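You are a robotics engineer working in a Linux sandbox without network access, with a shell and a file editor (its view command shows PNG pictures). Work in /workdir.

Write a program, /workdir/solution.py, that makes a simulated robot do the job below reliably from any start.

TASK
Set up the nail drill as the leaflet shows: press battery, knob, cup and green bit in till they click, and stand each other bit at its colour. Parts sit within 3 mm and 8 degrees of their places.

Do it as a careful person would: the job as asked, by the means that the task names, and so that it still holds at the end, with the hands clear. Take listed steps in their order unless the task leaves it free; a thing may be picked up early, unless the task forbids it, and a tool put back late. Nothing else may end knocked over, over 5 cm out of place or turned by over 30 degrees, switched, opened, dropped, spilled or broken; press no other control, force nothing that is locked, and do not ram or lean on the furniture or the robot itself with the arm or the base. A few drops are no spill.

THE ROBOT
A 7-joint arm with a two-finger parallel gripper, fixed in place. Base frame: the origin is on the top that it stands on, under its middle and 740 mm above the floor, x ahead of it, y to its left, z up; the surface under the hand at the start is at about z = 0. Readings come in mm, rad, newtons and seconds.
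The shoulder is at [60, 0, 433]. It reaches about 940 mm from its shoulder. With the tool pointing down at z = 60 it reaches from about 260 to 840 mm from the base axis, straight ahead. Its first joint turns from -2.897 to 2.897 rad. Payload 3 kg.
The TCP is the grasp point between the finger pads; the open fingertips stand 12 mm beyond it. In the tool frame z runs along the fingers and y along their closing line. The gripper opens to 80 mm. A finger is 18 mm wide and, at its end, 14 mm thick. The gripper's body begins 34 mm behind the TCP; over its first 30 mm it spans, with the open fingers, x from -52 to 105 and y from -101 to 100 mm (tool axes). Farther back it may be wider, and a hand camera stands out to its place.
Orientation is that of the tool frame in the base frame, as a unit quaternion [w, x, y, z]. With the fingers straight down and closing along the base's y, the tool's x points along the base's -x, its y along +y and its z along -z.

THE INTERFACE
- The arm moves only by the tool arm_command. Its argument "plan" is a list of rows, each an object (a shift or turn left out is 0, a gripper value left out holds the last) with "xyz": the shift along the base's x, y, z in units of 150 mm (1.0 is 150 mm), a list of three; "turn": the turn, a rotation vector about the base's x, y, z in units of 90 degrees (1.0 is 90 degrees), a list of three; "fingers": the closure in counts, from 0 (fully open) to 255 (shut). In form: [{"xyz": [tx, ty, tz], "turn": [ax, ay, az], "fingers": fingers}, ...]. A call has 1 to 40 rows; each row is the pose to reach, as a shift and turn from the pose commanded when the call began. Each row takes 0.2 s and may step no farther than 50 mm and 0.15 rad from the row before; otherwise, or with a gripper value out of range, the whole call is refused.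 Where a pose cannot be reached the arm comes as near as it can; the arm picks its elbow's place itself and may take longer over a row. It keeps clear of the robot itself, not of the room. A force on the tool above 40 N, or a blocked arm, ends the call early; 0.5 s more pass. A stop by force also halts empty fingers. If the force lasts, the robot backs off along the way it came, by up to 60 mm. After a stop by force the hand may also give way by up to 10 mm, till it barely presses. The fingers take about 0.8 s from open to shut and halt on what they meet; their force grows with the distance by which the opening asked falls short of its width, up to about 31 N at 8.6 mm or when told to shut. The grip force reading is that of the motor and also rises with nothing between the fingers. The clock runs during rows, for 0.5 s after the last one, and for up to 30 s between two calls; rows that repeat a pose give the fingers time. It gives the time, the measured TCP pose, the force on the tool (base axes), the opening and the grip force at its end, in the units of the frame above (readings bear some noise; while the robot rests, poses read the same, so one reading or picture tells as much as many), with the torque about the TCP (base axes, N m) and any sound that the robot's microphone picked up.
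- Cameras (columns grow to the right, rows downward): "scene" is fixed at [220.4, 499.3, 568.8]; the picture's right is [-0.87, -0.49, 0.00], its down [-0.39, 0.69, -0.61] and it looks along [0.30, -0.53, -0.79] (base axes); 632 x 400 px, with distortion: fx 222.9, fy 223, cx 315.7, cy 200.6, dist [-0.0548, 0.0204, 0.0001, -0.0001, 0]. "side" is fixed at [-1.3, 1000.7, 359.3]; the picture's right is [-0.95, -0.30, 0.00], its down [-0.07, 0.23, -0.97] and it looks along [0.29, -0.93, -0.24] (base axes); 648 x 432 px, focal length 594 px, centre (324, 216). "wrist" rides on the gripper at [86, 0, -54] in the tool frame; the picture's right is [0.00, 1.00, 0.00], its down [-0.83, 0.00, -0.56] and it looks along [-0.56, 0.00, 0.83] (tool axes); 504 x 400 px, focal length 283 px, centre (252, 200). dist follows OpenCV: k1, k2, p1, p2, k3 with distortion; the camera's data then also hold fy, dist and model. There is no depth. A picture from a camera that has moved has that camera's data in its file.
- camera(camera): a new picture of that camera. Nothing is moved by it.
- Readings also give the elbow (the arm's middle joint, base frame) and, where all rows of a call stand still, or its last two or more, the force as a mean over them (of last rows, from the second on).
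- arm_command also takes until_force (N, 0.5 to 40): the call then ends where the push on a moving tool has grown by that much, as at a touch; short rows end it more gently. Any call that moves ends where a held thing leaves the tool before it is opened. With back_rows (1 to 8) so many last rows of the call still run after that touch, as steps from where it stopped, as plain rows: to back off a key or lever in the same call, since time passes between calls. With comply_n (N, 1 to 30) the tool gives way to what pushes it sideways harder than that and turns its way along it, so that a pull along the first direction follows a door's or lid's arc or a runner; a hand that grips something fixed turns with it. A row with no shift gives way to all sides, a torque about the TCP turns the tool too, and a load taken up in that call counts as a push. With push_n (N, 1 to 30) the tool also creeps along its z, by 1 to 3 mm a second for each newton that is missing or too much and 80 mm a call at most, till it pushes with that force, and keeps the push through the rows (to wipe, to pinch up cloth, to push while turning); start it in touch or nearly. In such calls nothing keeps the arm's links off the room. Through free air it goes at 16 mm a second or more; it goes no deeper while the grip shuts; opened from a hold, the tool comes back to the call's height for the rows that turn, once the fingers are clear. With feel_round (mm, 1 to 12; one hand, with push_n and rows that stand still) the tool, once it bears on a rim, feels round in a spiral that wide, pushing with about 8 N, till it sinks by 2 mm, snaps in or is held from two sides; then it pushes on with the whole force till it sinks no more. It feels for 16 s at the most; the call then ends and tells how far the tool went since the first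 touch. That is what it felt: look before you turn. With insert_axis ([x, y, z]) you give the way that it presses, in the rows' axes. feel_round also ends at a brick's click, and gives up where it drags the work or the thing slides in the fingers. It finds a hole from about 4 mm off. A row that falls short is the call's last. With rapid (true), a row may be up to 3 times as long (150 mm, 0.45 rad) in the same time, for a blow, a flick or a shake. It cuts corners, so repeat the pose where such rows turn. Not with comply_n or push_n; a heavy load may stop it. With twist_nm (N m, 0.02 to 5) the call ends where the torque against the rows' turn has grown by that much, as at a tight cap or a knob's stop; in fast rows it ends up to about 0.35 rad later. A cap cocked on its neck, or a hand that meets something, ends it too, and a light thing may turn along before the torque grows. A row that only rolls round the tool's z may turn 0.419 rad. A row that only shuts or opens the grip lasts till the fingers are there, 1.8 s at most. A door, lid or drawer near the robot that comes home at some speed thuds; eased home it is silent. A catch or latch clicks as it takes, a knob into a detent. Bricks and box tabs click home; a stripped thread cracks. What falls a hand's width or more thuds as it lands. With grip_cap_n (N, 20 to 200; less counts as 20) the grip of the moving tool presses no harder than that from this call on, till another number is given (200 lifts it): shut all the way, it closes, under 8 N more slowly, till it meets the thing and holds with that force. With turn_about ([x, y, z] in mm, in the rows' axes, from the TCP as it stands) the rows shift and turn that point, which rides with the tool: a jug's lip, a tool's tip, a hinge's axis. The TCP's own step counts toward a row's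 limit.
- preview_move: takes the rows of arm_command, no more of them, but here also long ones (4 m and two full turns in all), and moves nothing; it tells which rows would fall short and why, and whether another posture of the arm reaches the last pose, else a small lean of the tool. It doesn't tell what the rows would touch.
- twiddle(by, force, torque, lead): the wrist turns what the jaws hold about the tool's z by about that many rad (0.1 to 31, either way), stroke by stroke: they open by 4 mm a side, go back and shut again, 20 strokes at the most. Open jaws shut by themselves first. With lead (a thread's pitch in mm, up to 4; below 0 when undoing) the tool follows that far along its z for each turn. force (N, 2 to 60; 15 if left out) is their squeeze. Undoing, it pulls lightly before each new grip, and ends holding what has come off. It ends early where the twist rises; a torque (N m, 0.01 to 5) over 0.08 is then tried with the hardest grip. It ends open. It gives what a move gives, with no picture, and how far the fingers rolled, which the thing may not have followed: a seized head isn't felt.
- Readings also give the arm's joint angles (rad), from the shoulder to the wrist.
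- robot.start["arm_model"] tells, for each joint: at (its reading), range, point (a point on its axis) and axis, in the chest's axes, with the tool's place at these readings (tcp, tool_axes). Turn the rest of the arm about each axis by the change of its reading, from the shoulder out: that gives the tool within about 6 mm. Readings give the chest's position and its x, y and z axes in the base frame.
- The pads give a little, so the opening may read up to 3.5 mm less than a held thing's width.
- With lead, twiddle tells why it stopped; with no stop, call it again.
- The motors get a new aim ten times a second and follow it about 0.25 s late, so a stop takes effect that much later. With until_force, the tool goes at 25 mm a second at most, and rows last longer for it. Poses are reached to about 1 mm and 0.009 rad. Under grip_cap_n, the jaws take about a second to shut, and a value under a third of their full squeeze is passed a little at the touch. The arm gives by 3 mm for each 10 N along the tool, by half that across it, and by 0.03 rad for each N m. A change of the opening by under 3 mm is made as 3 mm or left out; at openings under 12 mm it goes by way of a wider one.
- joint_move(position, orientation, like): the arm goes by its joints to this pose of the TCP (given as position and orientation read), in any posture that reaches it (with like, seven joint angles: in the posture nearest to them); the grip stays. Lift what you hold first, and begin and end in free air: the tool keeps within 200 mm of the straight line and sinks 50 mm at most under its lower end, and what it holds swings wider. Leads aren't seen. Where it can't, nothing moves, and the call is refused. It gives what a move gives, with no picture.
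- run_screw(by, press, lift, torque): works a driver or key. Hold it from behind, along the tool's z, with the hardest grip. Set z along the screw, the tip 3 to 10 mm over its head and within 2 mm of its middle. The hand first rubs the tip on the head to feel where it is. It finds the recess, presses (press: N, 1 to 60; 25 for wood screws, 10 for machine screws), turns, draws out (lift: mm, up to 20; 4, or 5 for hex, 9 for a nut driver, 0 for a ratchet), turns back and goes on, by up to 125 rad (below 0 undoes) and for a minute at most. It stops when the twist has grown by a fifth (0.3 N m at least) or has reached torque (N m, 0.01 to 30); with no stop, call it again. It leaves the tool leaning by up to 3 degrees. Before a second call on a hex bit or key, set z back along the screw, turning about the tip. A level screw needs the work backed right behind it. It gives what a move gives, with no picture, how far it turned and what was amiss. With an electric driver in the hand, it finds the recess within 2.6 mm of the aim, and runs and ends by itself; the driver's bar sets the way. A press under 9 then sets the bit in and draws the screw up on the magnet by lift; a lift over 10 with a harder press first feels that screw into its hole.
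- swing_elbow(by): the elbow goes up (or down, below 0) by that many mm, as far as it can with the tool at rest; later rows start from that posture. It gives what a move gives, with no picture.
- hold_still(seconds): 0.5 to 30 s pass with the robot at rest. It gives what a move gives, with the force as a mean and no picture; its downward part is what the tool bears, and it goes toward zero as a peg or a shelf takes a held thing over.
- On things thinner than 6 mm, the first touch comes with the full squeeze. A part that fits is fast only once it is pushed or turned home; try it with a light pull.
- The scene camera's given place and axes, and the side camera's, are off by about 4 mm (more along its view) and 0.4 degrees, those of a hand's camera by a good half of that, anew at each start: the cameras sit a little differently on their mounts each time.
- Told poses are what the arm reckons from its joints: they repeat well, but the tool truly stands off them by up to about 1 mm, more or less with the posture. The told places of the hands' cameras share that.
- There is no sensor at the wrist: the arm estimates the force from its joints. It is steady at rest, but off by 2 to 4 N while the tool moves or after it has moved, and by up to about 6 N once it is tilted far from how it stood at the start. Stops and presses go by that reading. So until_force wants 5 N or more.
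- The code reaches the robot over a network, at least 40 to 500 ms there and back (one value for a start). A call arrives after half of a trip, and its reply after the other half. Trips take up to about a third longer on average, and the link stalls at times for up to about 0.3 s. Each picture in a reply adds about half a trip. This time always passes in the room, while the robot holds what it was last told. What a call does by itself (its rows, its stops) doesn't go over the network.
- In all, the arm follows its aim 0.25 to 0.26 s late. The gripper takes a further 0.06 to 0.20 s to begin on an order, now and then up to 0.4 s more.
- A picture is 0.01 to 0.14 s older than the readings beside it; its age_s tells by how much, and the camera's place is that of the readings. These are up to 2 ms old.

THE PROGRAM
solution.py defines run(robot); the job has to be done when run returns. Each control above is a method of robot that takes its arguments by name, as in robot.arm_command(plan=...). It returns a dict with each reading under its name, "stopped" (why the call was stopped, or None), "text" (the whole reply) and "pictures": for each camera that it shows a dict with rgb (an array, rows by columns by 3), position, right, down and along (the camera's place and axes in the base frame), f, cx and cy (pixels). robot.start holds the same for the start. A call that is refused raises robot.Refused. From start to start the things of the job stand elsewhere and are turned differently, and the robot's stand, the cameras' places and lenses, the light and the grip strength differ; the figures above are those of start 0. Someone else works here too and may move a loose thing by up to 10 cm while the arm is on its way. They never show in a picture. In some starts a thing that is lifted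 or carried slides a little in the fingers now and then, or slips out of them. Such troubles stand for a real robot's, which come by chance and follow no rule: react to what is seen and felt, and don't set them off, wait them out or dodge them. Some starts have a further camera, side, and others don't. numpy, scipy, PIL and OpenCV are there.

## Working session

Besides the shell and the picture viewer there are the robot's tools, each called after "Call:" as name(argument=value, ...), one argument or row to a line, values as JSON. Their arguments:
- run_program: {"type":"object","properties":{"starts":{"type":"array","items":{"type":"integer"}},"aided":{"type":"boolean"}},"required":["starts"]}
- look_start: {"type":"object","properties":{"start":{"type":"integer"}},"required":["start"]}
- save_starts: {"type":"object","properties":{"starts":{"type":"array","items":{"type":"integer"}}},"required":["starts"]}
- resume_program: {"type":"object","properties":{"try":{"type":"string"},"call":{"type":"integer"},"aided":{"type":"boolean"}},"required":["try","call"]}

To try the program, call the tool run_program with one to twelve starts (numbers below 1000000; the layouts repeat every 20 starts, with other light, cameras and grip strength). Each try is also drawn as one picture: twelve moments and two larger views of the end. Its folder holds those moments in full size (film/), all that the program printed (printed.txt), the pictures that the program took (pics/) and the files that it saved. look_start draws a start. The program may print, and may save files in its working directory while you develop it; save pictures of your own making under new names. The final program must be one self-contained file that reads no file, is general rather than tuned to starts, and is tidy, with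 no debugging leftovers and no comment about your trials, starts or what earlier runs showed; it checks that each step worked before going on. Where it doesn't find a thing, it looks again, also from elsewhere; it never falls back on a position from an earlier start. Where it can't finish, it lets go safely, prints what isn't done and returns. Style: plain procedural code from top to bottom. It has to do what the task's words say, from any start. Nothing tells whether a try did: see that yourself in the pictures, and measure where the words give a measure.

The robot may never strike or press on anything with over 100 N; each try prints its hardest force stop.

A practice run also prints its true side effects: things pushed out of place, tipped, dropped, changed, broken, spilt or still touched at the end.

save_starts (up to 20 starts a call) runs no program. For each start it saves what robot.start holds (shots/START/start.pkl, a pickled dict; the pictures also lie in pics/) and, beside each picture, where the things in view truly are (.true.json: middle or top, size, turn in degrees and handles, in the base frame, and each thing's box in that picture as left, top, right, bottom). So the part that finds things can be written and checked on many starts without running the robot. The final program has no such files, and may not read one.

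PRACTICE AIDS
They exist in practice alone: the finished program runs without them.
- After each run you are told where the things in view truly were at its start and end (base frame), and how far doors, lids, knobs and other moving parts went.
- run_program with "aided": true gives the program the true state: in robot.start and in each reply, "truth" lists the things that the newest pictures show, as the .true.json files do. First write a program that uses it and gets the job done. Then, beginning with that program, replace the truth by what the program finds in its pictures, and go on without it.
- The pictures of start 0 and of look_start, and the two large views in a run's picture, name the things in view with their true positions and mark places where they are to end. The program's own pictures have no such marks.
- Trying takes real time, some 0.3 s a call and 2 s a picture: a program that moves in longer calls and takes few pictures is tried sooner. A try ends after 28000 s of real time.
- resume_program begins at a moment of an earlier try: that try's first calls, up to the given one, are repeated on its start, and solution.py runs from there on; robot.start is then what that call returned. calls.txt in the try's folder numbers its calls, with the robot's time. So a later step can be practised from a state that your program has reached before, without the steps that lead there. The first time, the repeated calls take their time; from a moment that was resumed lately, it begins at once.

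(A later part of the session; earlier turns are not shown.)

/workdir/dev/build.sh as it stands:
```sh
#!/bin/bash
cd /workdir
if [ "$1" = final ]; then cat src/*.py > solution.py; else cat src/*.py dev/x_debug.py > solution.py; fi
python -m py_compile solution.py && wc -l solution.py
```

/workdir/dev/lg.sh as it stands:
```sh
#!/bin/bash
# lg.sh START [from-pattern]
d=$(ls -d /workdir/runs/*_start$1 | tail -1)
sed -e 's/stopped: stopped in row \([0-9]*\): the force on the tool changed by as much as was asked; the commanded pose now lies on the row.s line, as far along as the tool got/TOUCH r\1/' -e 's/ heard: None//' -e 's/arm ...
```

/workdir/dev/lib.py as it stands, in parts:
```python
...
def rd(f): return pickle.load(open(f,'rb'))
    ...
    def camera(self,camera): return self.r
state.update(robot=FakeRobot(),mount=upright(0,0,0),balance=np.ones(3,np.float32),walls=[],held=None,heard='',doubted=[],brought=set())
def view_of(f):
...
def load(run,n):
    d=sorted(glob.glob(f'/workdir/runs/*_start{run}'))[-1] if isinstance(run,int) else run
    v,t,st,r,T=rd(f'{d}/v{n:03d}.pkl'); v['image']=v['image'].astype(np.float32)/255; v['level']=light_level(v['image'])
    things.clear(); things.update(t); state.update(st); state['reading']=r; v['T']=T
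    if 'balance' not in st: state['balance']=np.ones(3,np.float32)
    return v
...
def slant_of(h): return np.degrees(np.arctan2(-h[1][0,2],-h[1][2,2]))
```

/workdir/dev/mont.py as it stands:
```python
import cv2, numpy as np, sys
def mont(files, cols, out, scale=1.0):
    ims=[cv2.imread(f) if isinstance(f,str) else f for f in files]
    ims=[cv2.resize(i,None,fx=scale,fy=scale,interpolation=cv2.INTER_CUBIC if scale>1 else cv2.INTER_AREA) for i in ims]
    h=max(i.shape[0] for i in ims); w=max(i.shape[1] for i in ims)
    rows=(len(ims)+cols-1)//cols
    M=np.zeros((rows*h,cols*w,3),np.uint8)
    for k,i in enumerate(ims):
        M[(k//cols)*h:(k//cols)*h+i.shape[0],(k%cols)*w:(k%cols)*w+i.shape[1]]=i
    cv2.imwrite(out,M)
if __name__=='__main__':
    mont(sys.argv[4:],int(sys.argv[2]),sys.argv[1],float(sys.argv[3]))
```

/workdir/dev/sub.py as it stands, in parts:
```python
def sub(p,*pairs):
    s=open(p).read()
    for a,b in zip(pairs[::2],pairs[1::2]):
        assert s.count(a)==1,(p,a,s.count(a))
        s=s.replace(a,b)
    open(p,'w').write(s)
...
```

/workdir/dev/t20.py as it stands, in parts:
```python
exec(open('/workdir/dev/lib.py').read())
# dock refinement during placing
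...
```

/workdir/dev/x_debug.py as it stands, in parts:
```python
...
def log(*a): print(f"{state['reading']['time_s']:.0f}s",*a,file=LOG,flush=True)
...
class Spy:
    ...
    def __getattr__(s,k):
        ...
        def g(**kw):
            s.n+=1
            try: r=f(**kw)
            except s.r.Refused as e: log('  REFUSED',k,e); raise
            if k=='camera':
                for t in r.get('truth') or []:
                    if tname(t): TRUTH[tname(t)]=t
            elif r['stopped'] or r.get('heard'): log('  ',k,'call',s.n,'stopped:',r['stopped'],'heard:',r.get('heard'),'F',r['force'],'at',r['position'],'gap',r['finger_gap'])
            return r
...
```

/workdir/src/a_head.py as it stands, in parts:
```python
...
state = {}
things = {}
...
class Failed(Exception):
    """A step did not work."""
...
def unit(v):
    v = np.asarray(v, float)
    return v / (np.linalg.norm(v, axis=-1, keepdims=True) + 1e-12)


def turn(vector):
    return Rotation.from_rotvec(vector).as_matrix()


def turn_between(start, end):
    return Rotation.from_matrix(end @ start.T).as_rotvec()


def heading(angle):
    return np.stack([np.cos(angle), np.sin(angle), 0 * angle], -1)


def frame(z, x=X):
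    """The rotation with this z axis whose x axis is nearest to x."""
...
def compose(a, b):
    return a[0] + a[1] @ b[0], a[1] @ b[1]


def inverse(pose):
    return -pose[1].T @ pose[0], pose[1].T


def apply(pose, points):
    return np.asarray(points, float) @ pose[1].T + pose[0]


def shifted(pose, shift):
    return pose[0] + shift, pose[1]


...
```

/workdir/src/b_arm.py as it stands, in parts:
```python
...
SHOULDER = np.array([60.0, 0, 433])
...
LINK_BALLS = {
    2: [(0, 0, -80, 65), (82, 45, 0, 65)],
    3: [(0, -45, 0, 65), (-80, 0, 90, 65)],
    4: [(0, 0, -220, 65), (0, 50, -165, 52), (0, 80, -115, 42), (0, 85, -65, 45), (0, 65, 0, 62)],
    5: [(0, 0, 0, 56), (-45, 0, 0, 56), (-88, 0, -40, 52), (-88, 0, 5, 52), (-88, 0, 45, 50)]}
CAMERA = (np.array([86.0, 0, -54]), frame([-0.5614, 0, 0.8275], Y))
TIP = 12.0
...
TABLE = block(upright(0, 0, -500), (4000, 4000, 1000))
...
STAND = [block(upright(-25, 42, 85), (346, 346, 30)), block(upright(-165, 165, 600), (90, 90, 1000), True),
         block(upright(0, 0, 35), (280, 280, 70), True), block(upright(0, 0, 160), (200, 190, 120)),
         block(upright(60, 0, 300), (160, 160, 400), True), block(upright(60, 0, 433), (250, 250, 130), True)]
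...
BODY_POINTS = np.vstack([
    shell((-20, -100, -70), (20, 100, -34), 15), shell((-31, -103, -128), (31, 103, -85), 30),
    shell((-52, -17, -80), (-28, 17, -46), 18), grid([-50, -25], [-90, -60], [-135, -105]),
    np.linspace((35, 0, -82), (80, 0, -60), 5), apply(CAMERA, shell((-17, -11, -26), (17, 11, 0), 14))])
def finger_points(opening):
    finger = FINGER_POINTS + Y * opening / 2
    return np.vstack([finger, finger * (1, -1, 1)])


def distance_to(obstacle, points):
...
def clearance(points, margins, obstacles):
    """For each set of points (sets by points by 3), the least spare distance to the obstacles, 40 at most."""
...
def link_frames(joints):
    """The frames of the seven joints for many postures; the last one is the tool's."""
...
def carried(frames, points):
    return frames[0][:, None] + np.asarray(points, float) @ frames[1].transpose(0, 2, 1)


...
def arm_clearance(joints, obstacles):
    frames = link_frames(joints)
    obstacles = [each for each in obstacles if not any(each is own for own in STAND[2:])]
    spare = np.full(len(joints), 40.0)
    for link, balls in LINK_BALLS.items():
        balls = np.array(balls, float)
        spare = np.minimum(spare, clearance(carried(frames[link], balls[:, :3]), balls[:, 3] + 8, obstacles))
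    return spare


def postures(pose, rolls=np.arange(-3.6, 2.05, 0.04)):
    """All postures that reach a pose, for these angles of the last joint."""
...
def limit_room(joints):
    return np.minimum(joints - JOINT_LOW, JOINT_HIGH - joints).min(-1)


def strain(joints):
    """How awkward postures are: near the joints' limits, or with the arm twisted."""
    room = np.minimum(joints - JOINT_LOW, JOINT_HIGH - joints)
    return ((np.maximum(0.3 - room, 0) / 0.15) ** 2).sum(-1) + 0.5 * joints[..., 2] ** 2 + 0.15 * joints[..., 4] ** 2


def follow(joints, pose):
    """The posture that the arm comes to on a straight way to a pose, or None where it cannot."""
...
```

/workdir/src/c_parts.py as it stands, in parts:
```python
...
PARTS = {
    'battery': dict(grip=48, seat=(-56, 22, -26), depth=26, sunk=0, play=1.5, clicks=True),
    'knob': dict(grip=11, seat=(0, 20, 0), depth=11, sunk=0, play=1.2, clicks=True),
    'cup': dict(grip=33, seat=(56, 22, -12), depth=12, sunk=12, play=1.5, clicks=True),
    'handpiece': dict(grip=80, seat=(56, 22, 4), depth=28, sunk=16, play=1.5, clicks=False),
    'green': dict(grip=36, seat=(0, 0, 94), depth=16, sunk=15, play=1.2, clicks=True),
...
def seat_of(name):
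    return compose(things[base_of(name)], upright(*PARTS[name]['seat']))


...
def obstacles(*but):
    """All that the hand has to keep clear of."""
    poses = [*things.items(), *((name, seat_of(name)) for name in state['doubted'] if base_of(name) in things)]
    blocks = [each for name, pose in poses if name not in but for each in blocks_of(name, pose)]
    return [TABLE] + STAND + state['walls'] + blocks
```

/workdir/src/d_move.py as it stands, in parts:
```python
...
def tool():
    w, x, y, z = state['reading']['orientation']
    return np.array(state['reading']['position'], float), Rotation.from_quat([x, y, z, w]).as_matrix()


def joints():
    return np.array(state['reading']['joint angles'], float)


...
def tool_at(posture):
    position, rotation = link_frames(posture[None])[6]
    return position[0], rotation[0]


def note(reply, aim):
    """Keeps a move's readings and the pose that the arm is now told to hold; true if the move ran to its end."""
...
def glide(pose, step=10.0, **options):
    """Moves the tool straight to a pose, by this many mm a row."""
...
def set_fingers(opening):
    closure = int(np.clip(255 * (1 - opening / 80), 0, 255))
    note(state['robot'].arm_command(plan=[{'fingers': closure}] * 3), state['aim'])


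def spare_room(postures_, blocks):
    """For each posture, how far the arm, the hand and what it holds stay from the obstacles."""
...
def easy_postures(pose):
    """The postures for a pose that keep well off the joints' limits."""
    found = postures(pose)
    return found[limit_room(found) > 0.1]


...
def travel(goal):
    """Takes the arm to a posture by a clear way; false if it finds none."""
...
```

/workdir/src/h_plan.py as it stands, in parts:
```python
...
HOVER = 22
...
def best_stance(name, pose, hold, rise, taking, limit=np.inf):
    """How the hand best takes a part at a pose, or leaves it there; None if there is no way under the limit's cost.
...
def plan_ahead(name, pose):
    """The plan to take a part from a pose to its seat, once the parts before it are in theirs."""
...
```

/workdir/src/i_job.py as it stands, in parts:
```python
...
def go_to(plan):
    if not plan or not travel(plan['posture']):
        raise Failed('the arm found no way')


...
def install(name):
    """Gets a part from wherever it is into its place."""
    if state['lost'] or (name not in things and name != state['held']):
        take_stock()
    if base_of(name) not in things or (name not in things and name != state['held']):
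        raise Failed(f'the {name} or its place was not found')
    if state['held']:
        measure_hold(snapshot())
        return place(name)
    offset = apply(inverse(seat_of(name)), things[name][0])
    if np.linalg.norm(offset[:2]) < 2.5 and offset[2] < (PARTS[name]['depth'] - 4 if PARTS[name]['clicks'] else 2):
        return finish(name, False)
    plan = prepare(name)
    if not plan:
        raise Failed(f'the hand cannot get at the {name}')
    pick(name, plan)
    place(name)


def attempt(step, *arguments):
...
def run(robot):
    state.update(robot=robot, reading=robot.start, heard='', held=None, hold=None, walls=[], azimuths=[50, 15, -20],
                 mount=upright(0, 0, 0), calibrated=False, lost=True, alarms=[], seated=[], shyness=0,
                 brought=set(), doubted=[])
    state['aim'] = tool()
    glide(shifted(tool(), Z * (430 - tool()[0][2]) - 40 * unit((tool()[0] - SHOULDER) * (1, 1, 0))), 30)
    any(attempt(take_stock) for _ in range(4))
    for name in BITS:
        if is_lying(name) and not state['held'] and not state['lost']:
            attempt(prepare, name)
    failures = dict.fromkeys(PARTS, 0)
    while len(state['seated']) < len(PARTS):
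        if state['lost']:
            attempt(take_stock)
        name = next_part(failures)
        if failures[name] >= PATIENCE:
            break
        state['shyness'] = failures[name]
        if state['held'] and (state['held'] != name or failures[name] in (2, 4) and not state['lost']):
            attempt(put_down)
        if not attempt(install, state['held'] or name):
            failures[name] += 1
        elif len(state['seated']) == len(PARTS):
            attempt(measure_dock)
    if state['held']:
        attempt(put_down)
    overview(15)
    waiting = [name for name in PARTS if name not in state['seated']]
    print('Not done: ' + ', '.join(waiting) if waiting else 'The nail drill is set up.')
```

```bash
cd /workdir && d=$(ls -d runs/*_start260 | tail -1); sed -n 515,545p $d/calls.txt | cut -c1-300; dev/lg.sh 276 "^5[6-9][0-9]s" | grep -v "plan_pick.*False" | cut -c1-200 | head -30;  dev/lg.sh 264 "^10[0-9][0-9]s" | grep -v "plan_pick.*False" | cut -c1-200 | head -14; cat dev/resume.sh
```

```text
515 950.5 s camera
516 952.5 s arm_command
517 952.7 s camera
518 954.5 s arm_command
519 955.4 s arm_command
520 959.4 s arm_command
521 960.4 s arm_command
522 961.3 s arm_command
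523 961.5 s camera
524 962.6 s arm_command
525 964.1 s arm_command
526 967.2 s arm_command
527 967.5 s camera
528 970.4 s arm_command
529 974.7 s joint_move
530 977.2 s joint_move
531 979.7 s joint_move
532 982.1 s joint_move
533 984.0 s joint_move
534 985.4 s joint_move
535 988.9 s joint_move
536 995.0 s joint_move
537 997.1 s arm_command
538 1001.3 s joint_move
539 1004.2 s joint_move
540 1007.1 s joint_move
541 1008.2 s joint_move
542 1008.4 s camera
543 1010.8 s arm_command
544 1011.1 s camera
545 1013.0 s arm_command
576s refine green v70 c319 [161.4 -222.2 3.7] err [-0.7 1.5 -1.8] tilt 1:0
579s refine green v71 c321 [161.8 -224.8 4.8] err [-0.2 -1.2 -0.7] tilt 1:0
581s refine green v72 c323 [161.9 -225.4 4.7] err [-0.2 -1.1 -0.8] tilt 1:0
588s grasped grip@[-0.7 0. 3.4] tip@[21.5 0. 31.8]
588s measure_hold v73 c328 grip@[-0.8 0.2 3.8] tip@[21.1 0.4 32.3] slant 37.6 side -0.3 gap 8.8 err [-0.2 -0.9 -0.9] tilt 0:0
588s pick green v73 c328 
596s REFUSED joint_move it found no way there; nothing moved
600s REFUSED joint_move it found no way there; nothing moved
602s REFUSED joint_move it found no way there; nothing moved
602s place green RAISED Failed('the arm found no way') v 73 call 350
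602s measure_hold v74 c351 grip@[-1. -0.2 3.6] tip@[21.1 0.1 32. ] slant 37.8 side -0.4 gap 8.8 err [0.4 1.1 -0.3] tilt 7:7
602s REFUSED joint_move it found no way there; nothing moved
602s place green RAISED Failed('the arm found no way') v 74 call 367
602s REFUSED joint_move it found no way there; nothing moved
609s REFUSED joint_move it found no way there; nothing moved
618s call 377 TOUCH r8 F [0.5, 0.1, 0.6] at [161.7, -227.9, 43.1] gap 8.8
638s inspect green v76 c387 (True, 'err [-0.1 -0.1 -1. ] tilt 0:0')
638s put_down v76 c387 cpu5 
638s plan_pick green v76 c387 cpu4 cost 5.3 slant 38 skew -0 at [161.2 -226.4 43.7] open 24 q [-1.4 0.4 0.1 2.6 0.4 0.7 -3. ] goal [204.4 98.8 138. ]
638s prepare green v76 c387 cpu4 
655s refine green v77 c393 [161.5 -223. 4.4] err [-0.3 0.8 -1.1] tilt 1:0
658s refine green v78 c395 [162. -222.5 4.2] err [-0.1 1.4 -1.3] tilt 0:0
660s refine green v79 c397 [161.7 -223.5 4.5] err [-0.3 0.5 -1. ] tilt 0:0
667s grasped grip@[-0.1 0. 4. ] tip@[21.8 0. 32.6]
667s measure_hold v80 c402 grip@[-0. 0.4 4.2] tip@[21.9 0.3 32.7] slant 37.6 side 0.1 gap 8.8 err [0.3 0.5 -0.5] tilt 0:0
667s pick green v80 c402 
672s REFUSED joint_move it found no way there; nothing moved
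676s REFUSED joint_move it found no way there; nothing moved
677s REFUSED joint_move it found no way there; nothing moved
678s REFUSED joint_move it found no way there; nothing moved
1008s refine dock v138 c555 [336.9 193.3 39.4] err [0.9 0.3 -0.6] tilt 0:0
1008s measure_hold v138 c555 grip@[-0.2 0.4 4. ] tip@[-0.2 -0.6 45. ] slant 0.0 side 1.4 gap 8.8 err [0.7 -0.1 -1.3] tilt 0:1
1010s refine dock v139 c557 [336.8 193. 39.2] err [0.8 0. -0.8] tilt 0:0
1010s measure_hold v139 c557 grip@[0. 0. 4.3] tip@[0.6 -0.8 45.3] slant 0.8 side 1.2 gap 8.8 err [0.2 -0.2 -1.2] tilt 1:1
1012s refine dock v140 c559 [336.8 193.1 39.3] err [0.8 0.1 -0.7] tilt 0:0
1012s measure_hold v140 c559 grip@[-0.3 0.2 3.8] tip@[-0.3 -0.7 44.8] slant -0.0 side 1.2 gap 9.0 err [0.6 -0.1 -1.3] tilt 1:0
1015s call 562 TOUCH r15 F [1.8, 1.3, 0.5] at [342.5, 153.6, 66.1] gap 9.0
1020s push_in red v140 c564 True left [0.2 -0.4 -0.1] F [1.0, 1.1, 7.2] 
1020s offset_from_seat red v141 c565 -0.20083886647285 err [0.7 0.2 -0.2] tilt 0:1
1025s offset_from_seat red v142 c569 0.5190347048716184 err [0.7 0.2 -1.2] tilt 0:0
1025s place red v142 c569 cpu5 
1025s plan_pick blue v142 c569 cost 10.5 slant 30 skew 0 at [174.4 -46.3 40.7] open 26 q [-1.9 0.9 1. 2.9 -1.5 1.1 -2.4] goal [311.8 162.7 21.3]
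1025s prepare blue v142 c569 
1039s REFUSED joint_move it found no way there; nothing moved
#!/bin/bash
# resume.sh RUNDIR N [python statements]: debug build that starts with the state saved with picture N
cd /workdir; dev/build.sh
python - "$1" "$2" "${3:-pass}" <<'P' >> solution.py
import sys,pickle,base64,zlib
v,t,st,r,T=pickle.load(open(f'/workdir/runs/{sys.argv[1]}/v{int(sys.argv[2]):03d}.pkl','rb'))
st.pop('aim')
print(f'''
import base64,zlib
_ts=take_stock
def take_stock():
    global take_stock
    take_stock=_ts
    t,st=pickle.loads(zlib.decompress(base64.b64decode({base64.b64encode(zlib.compress(pickle.dumps((t,st))))!r})))
    things.update(t); state.update(st); state['lost']=False
    {sys.argv[3]}
''')
P
python -m py_compile solution.py
```

```bash
cd /workdir && cat > dev/x_refuse.py <<'E'


import pickle
def run(robot):
    state.update(robot=robot, reading=robot.start, heard='', held=None, hold=None, walls=[], doubted=[], brought=set())
    state['aim'] = tool()
    glide(shifted(tool(), Z * (430 - tool()[0][2]) - 40 * unit((tool()[0] - SHOULDER) * (1, 1, 0))), 30)
    set_fingers(26)
    out = []
    rng = np.random.default_rng(1)
    def jm(q):
        pose = tool_at(q); x, y, z, w = Rotation.from_matrix(pose[1]).as_quat()
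        try: r = robot.joint_move(position=pose[0].tolist(), orientation=[w, x, y, z], like=q.tolist())
        except robot.Refused as e: return False
        note(r, pose); return True
    while len(out) < 130:
        p = heading(rng.uniform(-1.6, 0.6)) * rng.uniform(150, 300) + Z * rng.uniform(100, 170)
        R = turn(heading(rng.uniform(0, 6.28)) * rng.uniform(0, 0.8)) @ turn(Z * rng.uniform(0, 6.28)) @ frame(-Z)
        f = easy_postures((p, R))
        if not len(f): continue
        q = f[(strain(f) + rng.uniform(0, 1.5, len(f))).argmin()]
        s = spare_room(q[None], obstacles())[0]
        if s < 3 or (s > 39 and rng.uniform() < 0.6): continue
        up = follow(q, shifted((p, R), Z * 120 + 60 * unit(p * (1, 1, 0))))
        if up is None or not travel(up): continue
        ok = jm(q); q0 = joints(); txt = ''; short = None
        if not ok:
            position, rotation = state['aim']
            row = {'xyz': ((p - position) / 150).tolist(), 'turn': (turn_between(rotation, R) / (np.pi / 2)).tolist()}
            txt = robot.preview_move(plan=[row])['text']
            glide((p, R), 20, until_force=None) if False else glide((p, R), 20)
            short = tool()[0] - p
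        q1 = joints(); back = jm(up)
        if not back: glide(tool_at(up), 20)
        out.append(dict(q=q, up=up, ok=ok, q0=q0, q1=q1, txt=txt, short=short, back=back, s=s))
        pickle.dump(out, open('probe.pkl', 'wb'))
    print(sum(o['ok'] for o in out), len(out))
E
cat src/a_head.py src/b_arm.py src/c_parts.py src/d_move.py dev/x_refuse.py > solution.py && python -m py_compile solution.py
```

```text
(no output)
```

Call:
run_program(
  starts=[260],
)

```text
start 260: the program ran to its end; ended at 1938 s after 929 calls; force stops 160, the hardest at 144 N; side effects: pressed on wally- with the arm or base; picture: runs/023_start260/film.png
truly, at the start (base frame, mm): nail drill dock middle [327.0, 165.0, 26.0], turned 162.0 degrees; drill handpiece middle [303.0, 368.0, 59.0], turned 82.0 degrees; polishing bit middle [310.0, -129.0, 28.0], turned 100.0 degrees; polishing bit middle [178.0, -70.0, 29.0], turned 100.0 degrees; polishing bit middle [334.0, -42.0, 29.0], turned 100.0 degrees; polishing bit middle [257.0, -56.0, 27.0], turned 100.0 degrees; drill battery pack middle [194.0, 454.0, 49.0], turned -78.0 degrees; speed knob middle [209.0, 377.0, 29.0], turned 82.0 degrees; handpiece cup middle [485.0, 463.0, 15.0], turned 63.0 degrees; polishing bit middle [226.0, -143.0, 30.0], turned 100.0 degrees; nail drill parts board middle [263.0, -95.0, 10.0], turned -80.0 degrees; nail drill leaflet middle [554.0, 199.0, 133.0], turned -90.0 degrees
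truly, at the end (base frame, mm): nail drill dock middle [327.0, 165.0, 26.0], turned 163.0 degrees; drill handpiece middle [303.0, 368.0, 59.0], turned 82.0 degrees; polishing bit middle [310.0, -129.0, 28.0], turned 100.0 degrees; polishing bit middle [178.0, -70.0, 29.0], turned 100.0 degrees; polishing bit middle [334.0, -42.0, 29.0], turned 100.0 degrees; polishing bit middle [257.0, -56.0, 27.0], turned 100.0 degrees; drill battery pack middle [194.0, 455.0, 49.0], turned -78.0 degrees; speed knob middle [208.0, 377.0, 29.0], turned 82.0 degrees; handpiece cup middle [465.0, 838.0, 15.0], turned 94.0 degrees; polishing bit middle [226.0, -143.0, 30.0], turned 100.0 degrees; nail drill parts board middle [263.0, -95.0, 10.0], turned -80.0 degrees
114 130
```

```bash
cd /workdir && dev/build.sh && ls runs/023_start260 && cat > dev/t21.py <<'E'
from lib import *
out=rd('/workdir/runs/023_start260/probe.pkl')
state['reading']={'finger_gap':26}
def feats(q):
    fr=link_frames(q[None]); pose=(fr[6][0][0],fr[6][1][0])
    P=np.vstack([apply(pose,finger_points(26)),apply(pose,BODY_POINTS)])
    hand=[distance_to(b,P).min() for b in STAND]
    B=np.vstack([np.c_[carried(fr[l],np.array(b,float)[:,:3])[0],np.array(b)[:,3]] for l,b in LINK_BALLS.items() if l>=4])
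    arm=[(distance_to(b,B[:,:3])-B[:,3]).min() for b in STAND]
    return pose[0],np.array(hand),np.array(arm),fr[3][0][0]
np.set_printoptions(precision=0)
for i,o in enumerate(out):
    p,h,a,el=feats(o['q'])
    reached=abs(o['q1']-o['q']).max()
    o.update(h=h,a=a,p=p,el=el,reached=reached,i=i)
for o in sorted(out,key=lambda o:min(o['h'].min(),o['a'].min()))[:60]:
    print(o['i'],'OK ' if o['ok'] else 'REF',o['back'],o['p'],'hand',o['h'][[0,2,3,4,5]],'arm',o['a'][[0,2,3,4,5]],f"off {o['reached']:.2f}",o['short'] if o['short'] is not None else '')
print()
for o in out:
    if not o['ok']: print(o['i'],o['p'],np.round(o['q'],1).tolist(),f"{min(o['h'].min(),o['a'].min()):.0f}",o['txt'][:200].replace('\n',' '))
E
cd dev && python t21.py
```

```text
1706 solution.py
calls.txt
film
film.png
pics
printed.txt
probe.pkl
solution.py
85 OK  True [270.  63. 128.] hand [ 58.  92.  48.  37. 126.] arm [150. 181.  94.  18. -26.] off 0.02 
61 REF True [265. 119. 147.] hand [ 64. 116.  61.  65.  90.] arm [164. 230. 120.  19. -26.] off 1.56 [-0. -0.  0.]
31 REF True [248. -34. 111.] hand [70. 91. 69. 39. 99.] arm [174. 201. 117.  24. -21.] off 1.56 [-0. -0. -0.]
51 OK  True [  80. -176.  101.] hand [ 32.  44.  19.  36. 133.] arm [114. 144.  26.  17. -19.] off 0.04 
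99 OK  True [278.  84. 156.] hand [ 78. 126.  53.  30.  99.] arm [178. 211. 114.  28. -17.] off 0.04 
129 REF True [ 192. -200.  169.] hand [ 94. 145.  64.  83.  91.] arm [172. 214.  87.  29. -16.] off 0.43 [ 15. -17.  46.]
19 REF True [249. -65. 115.] hand [ 55. 104. 104.  86. 125.] arm [154. 203.  87.  29. -16.] off 0.80 [-0. -0. -0.]
8 REF True [ 176. -109.  122.] hand [ 17.  58.  35.  15. 122.] arm [142. 175. 120.  30. -15.] off 1.46 [ 0. -1. -1.]
125 REF True [  73. -263.  106.] hand [ 30.  44.  16.  34. 164.] arm [ 61.  93. -14. -15.  15.] off 0.65 [ 15. -56. 117.]
112 REF True [225. -72. 161.] hand [ 82. 118.  87.  74.  86.] arm [207. 239. 160.  30. -15.] off 1.33 [-0.  0. -0.]
54 OK  True [200. -66. 110.] hand [ 31.  65.  47.  24. 123.] arm [131. 165.  67.  29. -13.] off 0.01 
123 REF True [  94. -204.  167.] hand [ 76. 101.  41.  58.  73.] arm [178. 207.  82.  35. -10.] off 0.50 [ 11. -23.  50.]
94 REF True [ 187. -161.  126.] hand [ 34.  95.  81.  64. 101.] arm [158. 215. 107.  36.  -9.] off 0.49 [ 20. -17.  51.]
9 OK  True [238.  -6. 140.] hand [ 70.  96.  57.  41. 101.] arm [168. 199. 105.  37.  -8.] off 0.02 
102 OK  True [209. -29. 120.] hand [ 49.  72.  59.  22. 108.] arm [145. 177.  85.  34.  -6.] off 0.02 
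1 OK  True [ 137. -138.  127.] hand [ 15.  64.   8.  26. 104.] arm [139. 178.  45.  36.  -6.] off 0.03 
40 OK  True [276. -23. 124.] hand [ 49.  79.  52.  11. 123.] arm [158. 189. 109.  39.  -6.] off 0.01 
60 OK  True [196. -14. 104.] hand [ 33.  52.  81.  42. 132.] arm [147. 175. 116.  40.  -5.] off 0.06 
15 REF True [  37. -283.  160.] hand [ 64.  95.  38.  60. 127.] arm [115. 163.  55.  37.  -3.] off 0.28 [  4. -29.  59.]
127 OK  True [   1. -213.  169.] hand [33. 64. 13. 36. 77.] arm [113. 163.  49.  39.  -0.] off 0.03 
16 OK  True [238.  16. 149.] hand [53. 90. 58. 38. 73.] arm [141. 187.  66.  41.  -0.] off 0.06 
100 REF True [256. 118. 146.] hand [61. 97. 39. 15. 94.] arm [156. 200.  85.  46.   1.] off 0.31 [-1. -0.  0.]
55 OK  True [ 157. -195.  136.] hand [56. 96. 21. 27. 97.] arm [143. 188.  68.  47.   2.] off 0.03 
62 OK  True [281. -26. 130.] hand [54. 93. 71. 68. 95.] arm [ 90. 126.   2.  18.  13.] off 0.02 
57 REF True [234.  38. 151.] hand [ 43.  98.  56.  65. 128.] arm [155. 207. 134.  49.   4.] off 1.55 [1. 0. 0.]
105 OK  True [251. 121. 164.] hand [ 98. 134.  35.  38.  96.] arm [189. 226. 119.  51.   6.] off 0.11 
12 OK  True [ 108. -253.  115.] hand [ 44.  50.  42.  68. 151.] arm [122. 150.  61.  41.   7.] off 0.07 
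109 REF True [192. 121. 102.] hand [ 15.  66.  22.   8. 136.] arm [121. 164.  57.  49.   8.] off 0.18 [ 8.  5. 19.]
68 OK  True [  78. -284.  132.] hand [ 76. 114.  83. 102. 128.] arm [187. 226. 105.  53.   8.] off 0.01 
115 OK  True [252.  74. 112.] hand [ 22.  79.  32.   8. 106.] arm [121. 166.  70.  64.  27.] off 0.01 
92 REF True [179. 105. 160.] hand [ 54. 101.  41.  54.  65.] arm [169. 225. 142.  55.  10.] off 0.13 [-0. -0.  0.]
53 OK  True [ 118. -177.  114.] hand [ 21.  49.  29.  47. 111.] arm [121. 150.  27.  49.  10.] off 0.02 
26 OK  True [  89. -158.  117.] hand [ 12.  48.  12.  12. 100.] arm [131. 160.  48.  46.  10.] off 0.06 
2 OK  True [242. 117. 114.] hand [ 22.  55.  40.  10. 137.] arm [108. 144.  81.  56.  27.] off 0.04 
6 OK  True [248. -17. 132.] hand [ 76. 104.  75.  54. 110.] arm [168. 199. 115.  56.  11.] off 0.03 
103 OK  True [ 199. -186.  139.] hand [ 60.  97.  22.  30. 108.] arm [151. 197.  87.  57.  12.] off 0.06 
25 OK  True [ 163. -126.  147.] hand [33. 89. 12. 16. 61.] arm [158. 213. 121. 103.  60.] off 0.07 
64 OK  True [ 149. -252.  146.] hand [ 73. 128.  80.  94. 106.] arm [131. 181.  71.  52.  12.] off 0.03 
114 OK  True [290.  19. 125.] hand [ 28.  57.  35.  12. 144.] arm [ 41. 102.  25.  48.  47.] off 0.01 
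29 REF True [253.  11. 103.] hand [ 34.  66.  49.  13. 120.] arm [143. 175. 110.  71.  35.] off 0.16 [ 8.  0. 17.]
5 OK  True [ 166. -167.  110.] hand [ 16.  56.  13.  35. 107.] arm [128. 155. 114. 117.  76.] off 0.02 
3 OK  True [294.   5. 148.] hand [ 64. 102.  53.  14.  97.] arm [ 80. 124.  17.  36.  23.] off 0.08 
82 OK  True [  48. -282.  119.] hand [ 25.  47.  26.  41. 165.] arm [51. 95. 14. 27. 32.] off 0.05 
108 OK  True [ 128. -175.  138.] hand [42. 84. 15. 38. 77.] arm [166. 209. 126. 119.  76.] off 0.06 
117 OK  True [ 190. -186.  152.] hand [ 57. 103.  16.  29.  98.] arm [169. 213.  93.  75.  30.] off 0.05 
110 OK  True [ 163. -163.  116.] hand [ 19.  72.  20.  35. 124.] arm [131. 177.  59.  60.  16.] off 0.04 
34 OK  True [203. 122. 125.] hand [ 39.  95.  56.  55. 116.] arm [147. 189.  81.  60.  16.] off 0.04 
86 OK  True [  17. -228.  102.] hand [ 16.  46.  36.  66. 161.] arm [112. 141. 100. 129.  85.] off 0.04 
118 OK  True [  60. -293.  108.] hand [ 33.  56.  40.  57. 178.] arm [ 82. 126.  19.  32.  16.] off 0.02 
73 OK  True [  79. -250.  111.] hand [ 87. 113. 110. 130. 145.] arm [182. 207.  95.  57.  17.] off 0.05 
69 OK  True [  60. -198.  104.] hand [ 32.  51.  17.  32. 107.] arm [129. 149.  97.  97.  60.] off 0.01 
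121 OK  True [198.  93. 114.] hand [ 34.  71.  53.  36. 111.] arm [140. 175.  87.  53.  17.] off 0.04 
46 OK  True [232.  66. 107.] hand [ 47.  78.  56.  18. 121.] arm [156. 182. 153.  92.  56.] off 0.07 
33 OK  True [ 157. -126.  170.] hand [ 45. 101.  28.  18.  46.] arm [170. 222. 122. 119.  74.] off 0.06 
63 REF True [233. 113. 110.] hand [ 48.  94.  29.  18. 139.] arm [143. 187.  97.  79.  36.] off 0.15 [3. 1. 7.]
35 OK  True [173. -83. 121.] hand [ 18.  59.  32.  31. 100.] arm [141. 184. 132. 109.  82.] off 0.07 
48 OK  True [  84. -143.  166.] hand [51. 80. 18. 38. 56.] arm [168. 205. 110. 102.  58.] off 0.05 
106 OK  True [ 156. -223.  105.] hand [ 33.  68.  19.  41. 131.] arm [124. 177.  80.  85.  43.] off 0.03 
119 OK  True [262.  84. 167.] hand [47. 88. 23. 20. 93.] arm [123. 190.  81.  71.  34.] off 0.02 
43 OK  True [261. 128. 150.] hand [ 71. 107.  51.  31.  95.] arm [173. 217. 108.  65.  20.] off 0.02 

8 [ 176. -109.  122.] [-2.0, 1.0, 1.2, 2.9, -1.5, 1.7, 0.9] -15 every row is in reach
15 [  37. -283.  160.] [0.5, 1.2, -0.9, 2.9, 2.6, 0.3, 1.2] -3 would fall short: row 1 (row 1: the arm would meet the robot's body; short by 66.0 mm and 0.0 rad; another posture of the arm reaches the last pose)
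19 [249. -65. 115.] [-2.3, 1.0, 1.1, 2.9, -1.3, 0.9, -2.5] -16 every row is in reach
29 [253.  11. 103.] [0.9, 0.5, -0.3, 2.8, 2.4, -0.0, -0.2] 13 would fall short: row 1 (row 1: the arm would meet the robot's body; short by 20.0 mm and 0.0 rad; no clear posture reaches the last pose from here; it does with the tool turned by [-0.017, 0.262, -0.
31 [248. -34. 111.] [-1.5, 0.6, 1.1, 2.9, -1.4, 0.9, -1.0] -21 every row is in reach
57 [234.  38. 151.] [-1.1, 1.3, 1.3, 2.8, -1.4, 1.9, -2.2] 4 every row is in reach
61 [265. 119. 147.] [-1.1, 1.4, 1.3, 2.9, -1.8, 1.9, -3.0] -26 every row is in reach
63 [233. 113. 110.] [0.8, 0.4, 0.1, 2.8, 2.4, -0.0, -2.0] 18 would fall short: row 1 (row 1: the arm would meet the robot's body; short by 9.0 mm and 0.0 rad; no clear posture reaches the last pose from here; it does with the tool turned by [-0.244, 0.07, 0.0] 
92 [179. 105. 160.] [-1.3, 1.5, 1.3, 2.8, -1.2, 1.8, -3.0] 10 every row is in reach
94 [ 187. -161.  126.] [-2.3, 0.5, 1.2, 2.9, -1.2, 0.9, -3.0] -9 would fall short: row 1 (row 1: the arm would meet the robot's body; short by 52.0 mm and 0.0 rad; another posture of the arm reaches the last pose)
100 [256. 118. 146.] [2.1, 0.5, -0.9, 2.9, 2.6, 0.1, -0.6] 1 every row is in reach
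109 [192. 121. 102.] [1.2, 0.4, -0.1, 2.9, 2.5, 0.1, -2.7] 8 would fall short: row 1 (row 1: the arm would meet the robot's body; short by 21.0 mm and 0.0 rad; no clear posture reaches the last pose from here; it does with the tool turned by [-0.244, 0.07, 0.0]
112 [225. -72. 161.] [-2.2, 1.5, 1.3, 2.9, -1.5, 1.9, -1.7] -15 every row is in reach
123 [  94. -204.  167.] [0.2, -0.2, -1.7, 2.9, 2.6, -0.0, 0.8] -10 would fall short: row 1 (row 1: the arm would meet the robot's body; short by 56.0 mm and 0.0 rad; no clear posture reaches the last pose from here; it does with the tool turned by [-0.122, 0.227, -0.
125 [  73. -263.  106.] [1.0, 1.5, -0.5, 2.9, 2.7, 0.7, -2.9] -15 would fall short: row 1 (row 1: the arm would meet the robot's body; short by 131.0 mm and 0.0 rad; another posture of the arm reaches the last pose)
129 [ 192. -200.  169.] [0.9, 0.5, -1.2, 2.9, 2.7, 0.1, 1.1] -16 would fall short: row 1 (row 1: the arm would meet the robot's body; short by 50.0 mm and 0.0 rad; another posture of the arm reaches the last pose)
```

```bash
cd /workdir/dev && cat > t22.py <<'E'
from lib import *
out=rd('/workdir/runs/023_start260/probe.pkl')
state['reading']={'finger_gap':26}
SH=np.array([(0,80,0,60),(0,-80,0,60),(0,30,0,60),(0,-30,0,60),(0,-20,-60,60),(0,0,-120,60),(0,0,-170,60),(0,0,-230,70)],float)
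def feats(q):
    fr=link_frames(q[None])
    S=carried(fr[0],SH[:,:3])[0]
    B=np.vstack([np.c_[carried(fr[l],np.array(b,float)[:,:3])[0],np.array(b)[:,3]] for l,b in LINK_BALLS.items() if l>=4])
    D=np.linalg.norm(S[:,None]-B[None,:,:3],axis=2)-SH[:,3:]-B[:,3]
    pose=(fr[6][0][0],fr[6][1][0])
    P=np.vstack([apply(pose,finger_points(26)),apply(pose,BODY_POINTS)])
    H=np.linalg.norm(S[:,None]-P[None],axis=2)-SH[:,3:]
    return D.min(),np.unravel_index(D.argmin(),D.shape),H.min(),min(distance_to(b,P).min() for b in STAND[:4])
rows=[(feats(o['q']),o) for o in out]
for (d,ij,h,st),o in sorted(rows,key=lambda r:r[0][0])[:45]:
    print('OK ' if o['ok'] else 'REF',f"{d:.0f} {int(ij[0])},{int(ij[1])} hand {h:.0f} stand {st:.0f}",np.round(o['q'],2).tolist(),f"{abs(o['q1']-o['q']).max():.2f}")
print([ (round(d),round(h),round(st)) for (d,ij,h,st),o in rows if not o['ok']])
for q in ([-1.9,0.9,1.,2.9,-1.4,1.1,-2.5],[-1.9,0.9,1.,2.9,-1.5,1.1,-2.4]): print(feats(np.array(q)))
E
python t22.py
```

```text
REF -25 0,3 hand 85 stand 82 [-2.19, 1.51, 1.35, 2.9, -1.46, 1.93, -1.68] 1.33
REF -24 1,7 hand 95 stand 64 [0.86, 0.45, -1.21, 2.93, 2.69, 0.13, 1.12] 0.43
REF -24 0,3 hand 77 stand 61 [-1.1, 1.42, 1.34, 2.92, -1.76, 1.86, -3.04] 1.56
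REF -21 0,3 hand 50 stand 69 [-1.49, 0.6, 1.07, 2.92, -1.37, 0.9, -1.04] 1.56
REF -19 0,3 hand 77 stand 34 [-2.25, 0.55, 1.16, 2.91, -1.23, 0.9, -2.96] 0.49
REF -14 0,3 hand 28 stand 17 [-1.96, 1.04, 1.16, 2.89, -1.47, 1.66, 0.88] 1.46
REF -14 1,7 hand 72 stand 41 [0.18, -0.23, -1.66, 2.92, 2.63, -0.03, 0.84] 0.50
REF -12 0,3 hand 99 stand 55 [-2.32, 1.04, 1.05, 2.9, -1.32, 0.94, -2.52] 0.80
REF -5 0,3 hand 80 stand 43 [-1.14, 1.28, 1.29, 2.84, -1.42, 1.93, -2.24] 1.55
REF -4 7,5 hand 50 stand 16 [1.04, 1.5, -0.5, 2.93, 2.75, 0.66, -2.92] 0.65
REF -1 0,3 hand 69 stand 41 [-1.27, 1.46, 1.26, 2.84, -1.23, 1.76, -2.96] 0.13
OK  1 0,3 hand 59 stand 33 [-1.89, 1.11, 1.03, 2.86, -1.3, 1.34, -2.48] 0.06
REF 5 1,7 hand 32 stand 39 [2.15, 0.5, -0.92, 2.88, 2.58, 0.1, -0.64] 0.31
REF 12 1,7 hand 70 stand 38 [0.53, 1.17, -0.86, 2.9, 2.56, 0.34, 1.24] 0.28
OK  14 1,7 hand 50 stand 53 [1.02, 0.06, -0.52, 2.93, 2.71, 0.17, -0.04] 0.04
OK  17 0,7 hand 49 stand 19 [-2.56, 0.45, 0.57, 2.92, -2.67, 0.25, -1.08] 0.04
OK  20 1,7 hand 41 stand 22 [0.64, 0.55, -0.84, 2.86, 2.5, 0.09, -1.72] 0.06
OK  22 1,7 hand 47 stand 13 [0.18, 0.85, -0.71, 2.88, 2.49, -0.1, 1.28] 0.03
OK  22 0,7 hand 49 stand 53 [-1.39, 0.46, 0.64, 2.88, -2.58, -0.12, -0.88] 0.06
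OK  22 1,7 hand 25 stand 49 [0.82, 0.29, -0.6, 2.89, 2.6, 0.2, -0.2] 0.01
OK  28 1,7 hand 113 stand 73 [0.72, 0.97, -0.85, 2.82, 2.6, 0.15, 1.8] 0.03
OK  29 0,3 hand 111 stand 38 [-2.47, 0.84, 1.08, 2.77, -1.19, 1.05, -3.0] 0.04
OK  34 0,7 hand 49 stand 35 [-0.29, 0.1, 0.96, 2.88, 2.6, -0.02, -1.96] 0.11
OK  35 7,4 hand 79 stand 54 [-1.94, 0.82, 0.69, 2.85, -2.45, 0.06, -1.4] 0.02
OK  35 4,7 hand 51 stand 48 [0.35, 0.16, -0.01, 2.93, 2.74, 0.27, -2.0] 0.02
OK  36 0,3 hand 142 stand 87 [-2.23, 0.31, 0.52, 2.89, -0.85, 0.35, -2.88] 0.05
OK  37 7,5 hand 58 stand 25 [0.72, 1.43, -0.62, 2.83, 2.55, 0.4, -2.24] 0.05
OK  40 1,7 hand 46 stand 21 [-0.03, 0.3, -0.93, 2.86, -2.61, 0.07, -2.8] 0.03
OK  44 0,3 hand 82 stand 87 [-1.52, 0.63, 1.11, 2.79, -0.72, 1.06, -1.68] 0.02
OK  44 1,7 hand 74 stand 33 [0.69, 1.45, -0.72, 2.89, 2.73, 0.73, -2.6] 0.02
OK  44 0,7 hand 58 stand 21 [-2.54, 0.54, 0.52, 2.85, -2.49, 0.02, -0.96] 0.02
OK  47 0,7 hand 28 stand 53 [-1.81, 0.86, 0.7, 2.79, -2.52, -0.08, 0.4] 0.08
OK  49 5,8 hand 36 stand 31 [-0.81, 0.33, 0.07, 2.9, -2.57, 0.08, -0.84] 0.01
OK  52 0,7 hand 45 stand 16 [-1.97, 0.27, 0.52, 2.84, -2.4, -0.08, 0.04] 0.05
OK  53 0,3 hand 105 stand 96 [-0.7, 0.33, 1.13, 2.79, -0.61, 1.07, 0.96] 0.04
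OK  55 0,3 hand 141 stand 127 [-0.41, 0.09, 0.77, 2.88, -0.41, 0.74, -2.56] 0.03
OK  55 6,9 hand 35 stand 49 [-0.38, 0.31, -0.09, 2.89, -2.58, -0.03, -0.96] 0.02
OK  55 4,7 hand 37 stand 8 [-0.77, 0.28, 0.02, 2.89, 2.6, -0.04, 0.6] 0.03
OK  56 1,5 hand 97 stand 106 [0.6, 0.16, -1.6, 2.92, 0.94, 0.68, 1.56] 0.03
OK  57 0,7 hand 22 stand 22 [-1.02, 0.77, 0.63, 2.77, -2.6, -0.0, -3.04] 0.04
OK  58 7,5 hand 23 stand 28 [1.99, 1.02, -0.51, 2.8, 2.21, -0.07, 1.08] 0.01
OK  60 0,5 hand 83 stand 60 [-2.16, -0.89, 1.69, 2.91, 1.36, 1.15, -2.8] 0.07
OK  60 0,3 hand 112 stand 76 [-1.77, 0.19, 0.27, 2.84, -1.29, 0.48, -0.08] 0.01
OK  60 1,7 hand 31 stand 23 [2.0, 0.64, -0.62, 2.79, 2.44, -0.27, 0.44] 0.02
OK  61 1,5 hand 53 stand 18 [0.68, 1.34, -1.28, 2.92, 1.21, 1.64, 1.64] 0.05
[(-14, 28, 17), (12, 70, 38), (-12, 99, 55), (85, 24, 34), (-21, 50, 69), (-5, 80, 43), (-24, 77, 61), (98, 30, 29), (-1, 69, 41), (-19, 77, 34), (5, 32, 39), (64, 23, 15), (-25, 85, 82), (-14, 72, 41), (-4, 50, 16), (-24, 95, 64)]
(np.float64(-10.060679221681312), (np.int64(0), np.int64(3)), np.float64(64.86251888968053), np.float64(40.330963508702354))
(np.float64(-8.104719676748047), (np.int64(0), np.int64(3)), np.float64(72.72480832838835), np.float64(47.79067127933544))
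```

```bash
cd /workdir && cat dev/sub.py && cat > /tmp/e1.py <<'E'
import sys; sys.path.insert(0,'/workdir/dev')
from sub import *
sub('src/b_arm.py',"""CAMERA = (np""","""SHOULDER_BALLS = [(0, 80, 0), (0, -80, 0), (0, 0, 0), (0, 0, -120), (0, 0, -200)]
CAMERA = (np""")
sub('src/b_arm.py',"""    frames = link_frames(joints)
    obstacles = [each for each in obstacles if not any(each is own for own in STAND[2:])]
    spare = np.full(len(joints), 40.0)
    for link, balls in LINK_BALLS.items():
        balls = np.array(balls, float)
        spare = np.minimum(spare, clearance(carried(frames[link], balls[:, :3]), balls[:, 3] + 8, obstacles))
    return spare
""","""    \"\"\"For each posture, how far the links stay from the obstacles and from the robot's own shoulder.\"\"\"
    frames = link_frames(joints)
    obstacles = [each for each in obstacles if not any(each is own for own in STAND[2:])]
    shoulder = carried(frames[0], SHOULDER_BALLS)
    spare = np.full(len(joints), 40.0)
    for link, balls in LINK_BALLS.items():
        centres, radii = carried(frames[link], np.array(balls)[:, :3]), np.array(balls)[:, 3]
        spare = np.minimum(spare, clearance(centres, radii + 8, obstacles))
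        if link >= 4:
            apart = np.linalg.norm(centres[:, None] - shoulder[:, :, None], axis=-1) - radii
            spare = np.minimum(spare, apart.min((1, 2)) - 75)
    return spare
""")
sub('src/d_move.py','''    """The postures for a pose that keep well off the joints' limits."""
    found = postures(pose)
    return found[limit_room(found) > 0.1]
''','''    """The postures for a pose that keep well off the joints' limits, and off those that the arm did not get to."""
    found = postures(pose)
    for missed in state['missed']:
        found = found[abs(found - missed).max(1) > 0.35]
    return found[limit_room(found) > 0.1]
''')
sub('src/i_job.py',"""    if not plan or not travel(plan['posture']):
        raise Failed('the arm found no way')
""","""    if not plan:
        raise Failed('the hand has no room')
    if not travel(plan['posture']):
        state['missed'].append(plan['posture'])
        raise Failed('the arm found no way')
""")
sub('src/i_job.py',"brought=set(), doubted=[])","brought=set(), doubted=[], missed=[])")
sub('dev/lib.py',"doubted=[],brought=set())","doubted=[],brought=set(),missed=[])")
sub('dev/x_debug.py',"log('  REFUSED',k,e); raise","log('  REFUSED',k,e,np.round(kw.get('like',0),2).tolist(),'from',state['reading']['joint angles']); raise")
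E
python /tmp/e1.py && cd dev && cat > t23.py <<'E'
from lib import *
np.set_printoptions(precision=1)
def pt(r,n,p):
    if not r: return None
    h=compose(inverse(r['stance']),p)
    return f"cost {r['cost']:.1f} slant {slant_of(h):.0f} q {r['posture']} armclr {arm_clearance(r['posture'][None],[TABLE])[0]:.0f}"
for s,n,name in ((260,123,'blue'),(264,142,'blue'),(276,69,'green')):
    load(s,n); state['missed']=[]
    t=time.time(); r=plan_ahead(name,things[name]); print(s,pt(r,name,things[name]),f'{time.time()-t:.0f}s')
    if r:
        h=compose(inverse(r['stance']),things[name]); r2=best_stance(name,seat_of(name),h,PARTS[name]['depth']+HOVER,False)
        q=r2['posture']; pose=tool_at(q); P=apply(pose,BODY_POINTS)
        print('   place',q,r2['cost'],arm_clearance(q[None],[TABLE]),[round(distance_to(b,P).min()) for b in STAND])
load(276,73); state['missed']=[]
r2=best_stance('green',seat_of('green'),state['hold'],38,False); q=r2['posture']; P=apply(tool_at(q),BODY_POINTS); print(q,r2['cost'],arm_clearance(q[None],[TABLE]),[round(distance_to(b,P).min()) for b in STAND], joints(), arm_clearance(joints()[None],[TABLE]))
E
python t23.py
```

```text
def sub(p,*pairs):
    s=open(p).read()
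    for a,b in zip(pairs[::2],pairs[1::2]):
        assert s.count(a)==1,(p,a,s.count(a))
        s=s.replace(a,b)
    open(p,'w').write(s)
def between(p,a,b,new):
    s=open(p).read(); i=s.index(a); j=s.index(b,i) if b else len(s); open(p,'w').write(s[:i]+new+s[j:])Traceback (most recent call last):
  File "/workdir/dev/t23.py", line 8, in <module>
    load(s,n); state['missed']=[]
    ~~~~^^^^^
  File "/workdir/dev/lib.py", line 59, in load
    v,t,st,r,T=rd(f'{d}/v{n:03d}.pkl'); v['image']=v['image'].astype(np.float32)/255; v['level']=light_level(v['image'])
               ~~^^^^^^^^^^^^^^^^^^^^^
  File "/workdir/dev/lib.py", line 25, in rd
    def rd(f): return pickle.load(open(f,'rb'))
                                  ~~~~^^^^^^^^
FileNotFoundError: [Errno 2] No such file or directory: '/workdir/runs/023_start260/v123.pkl'
```

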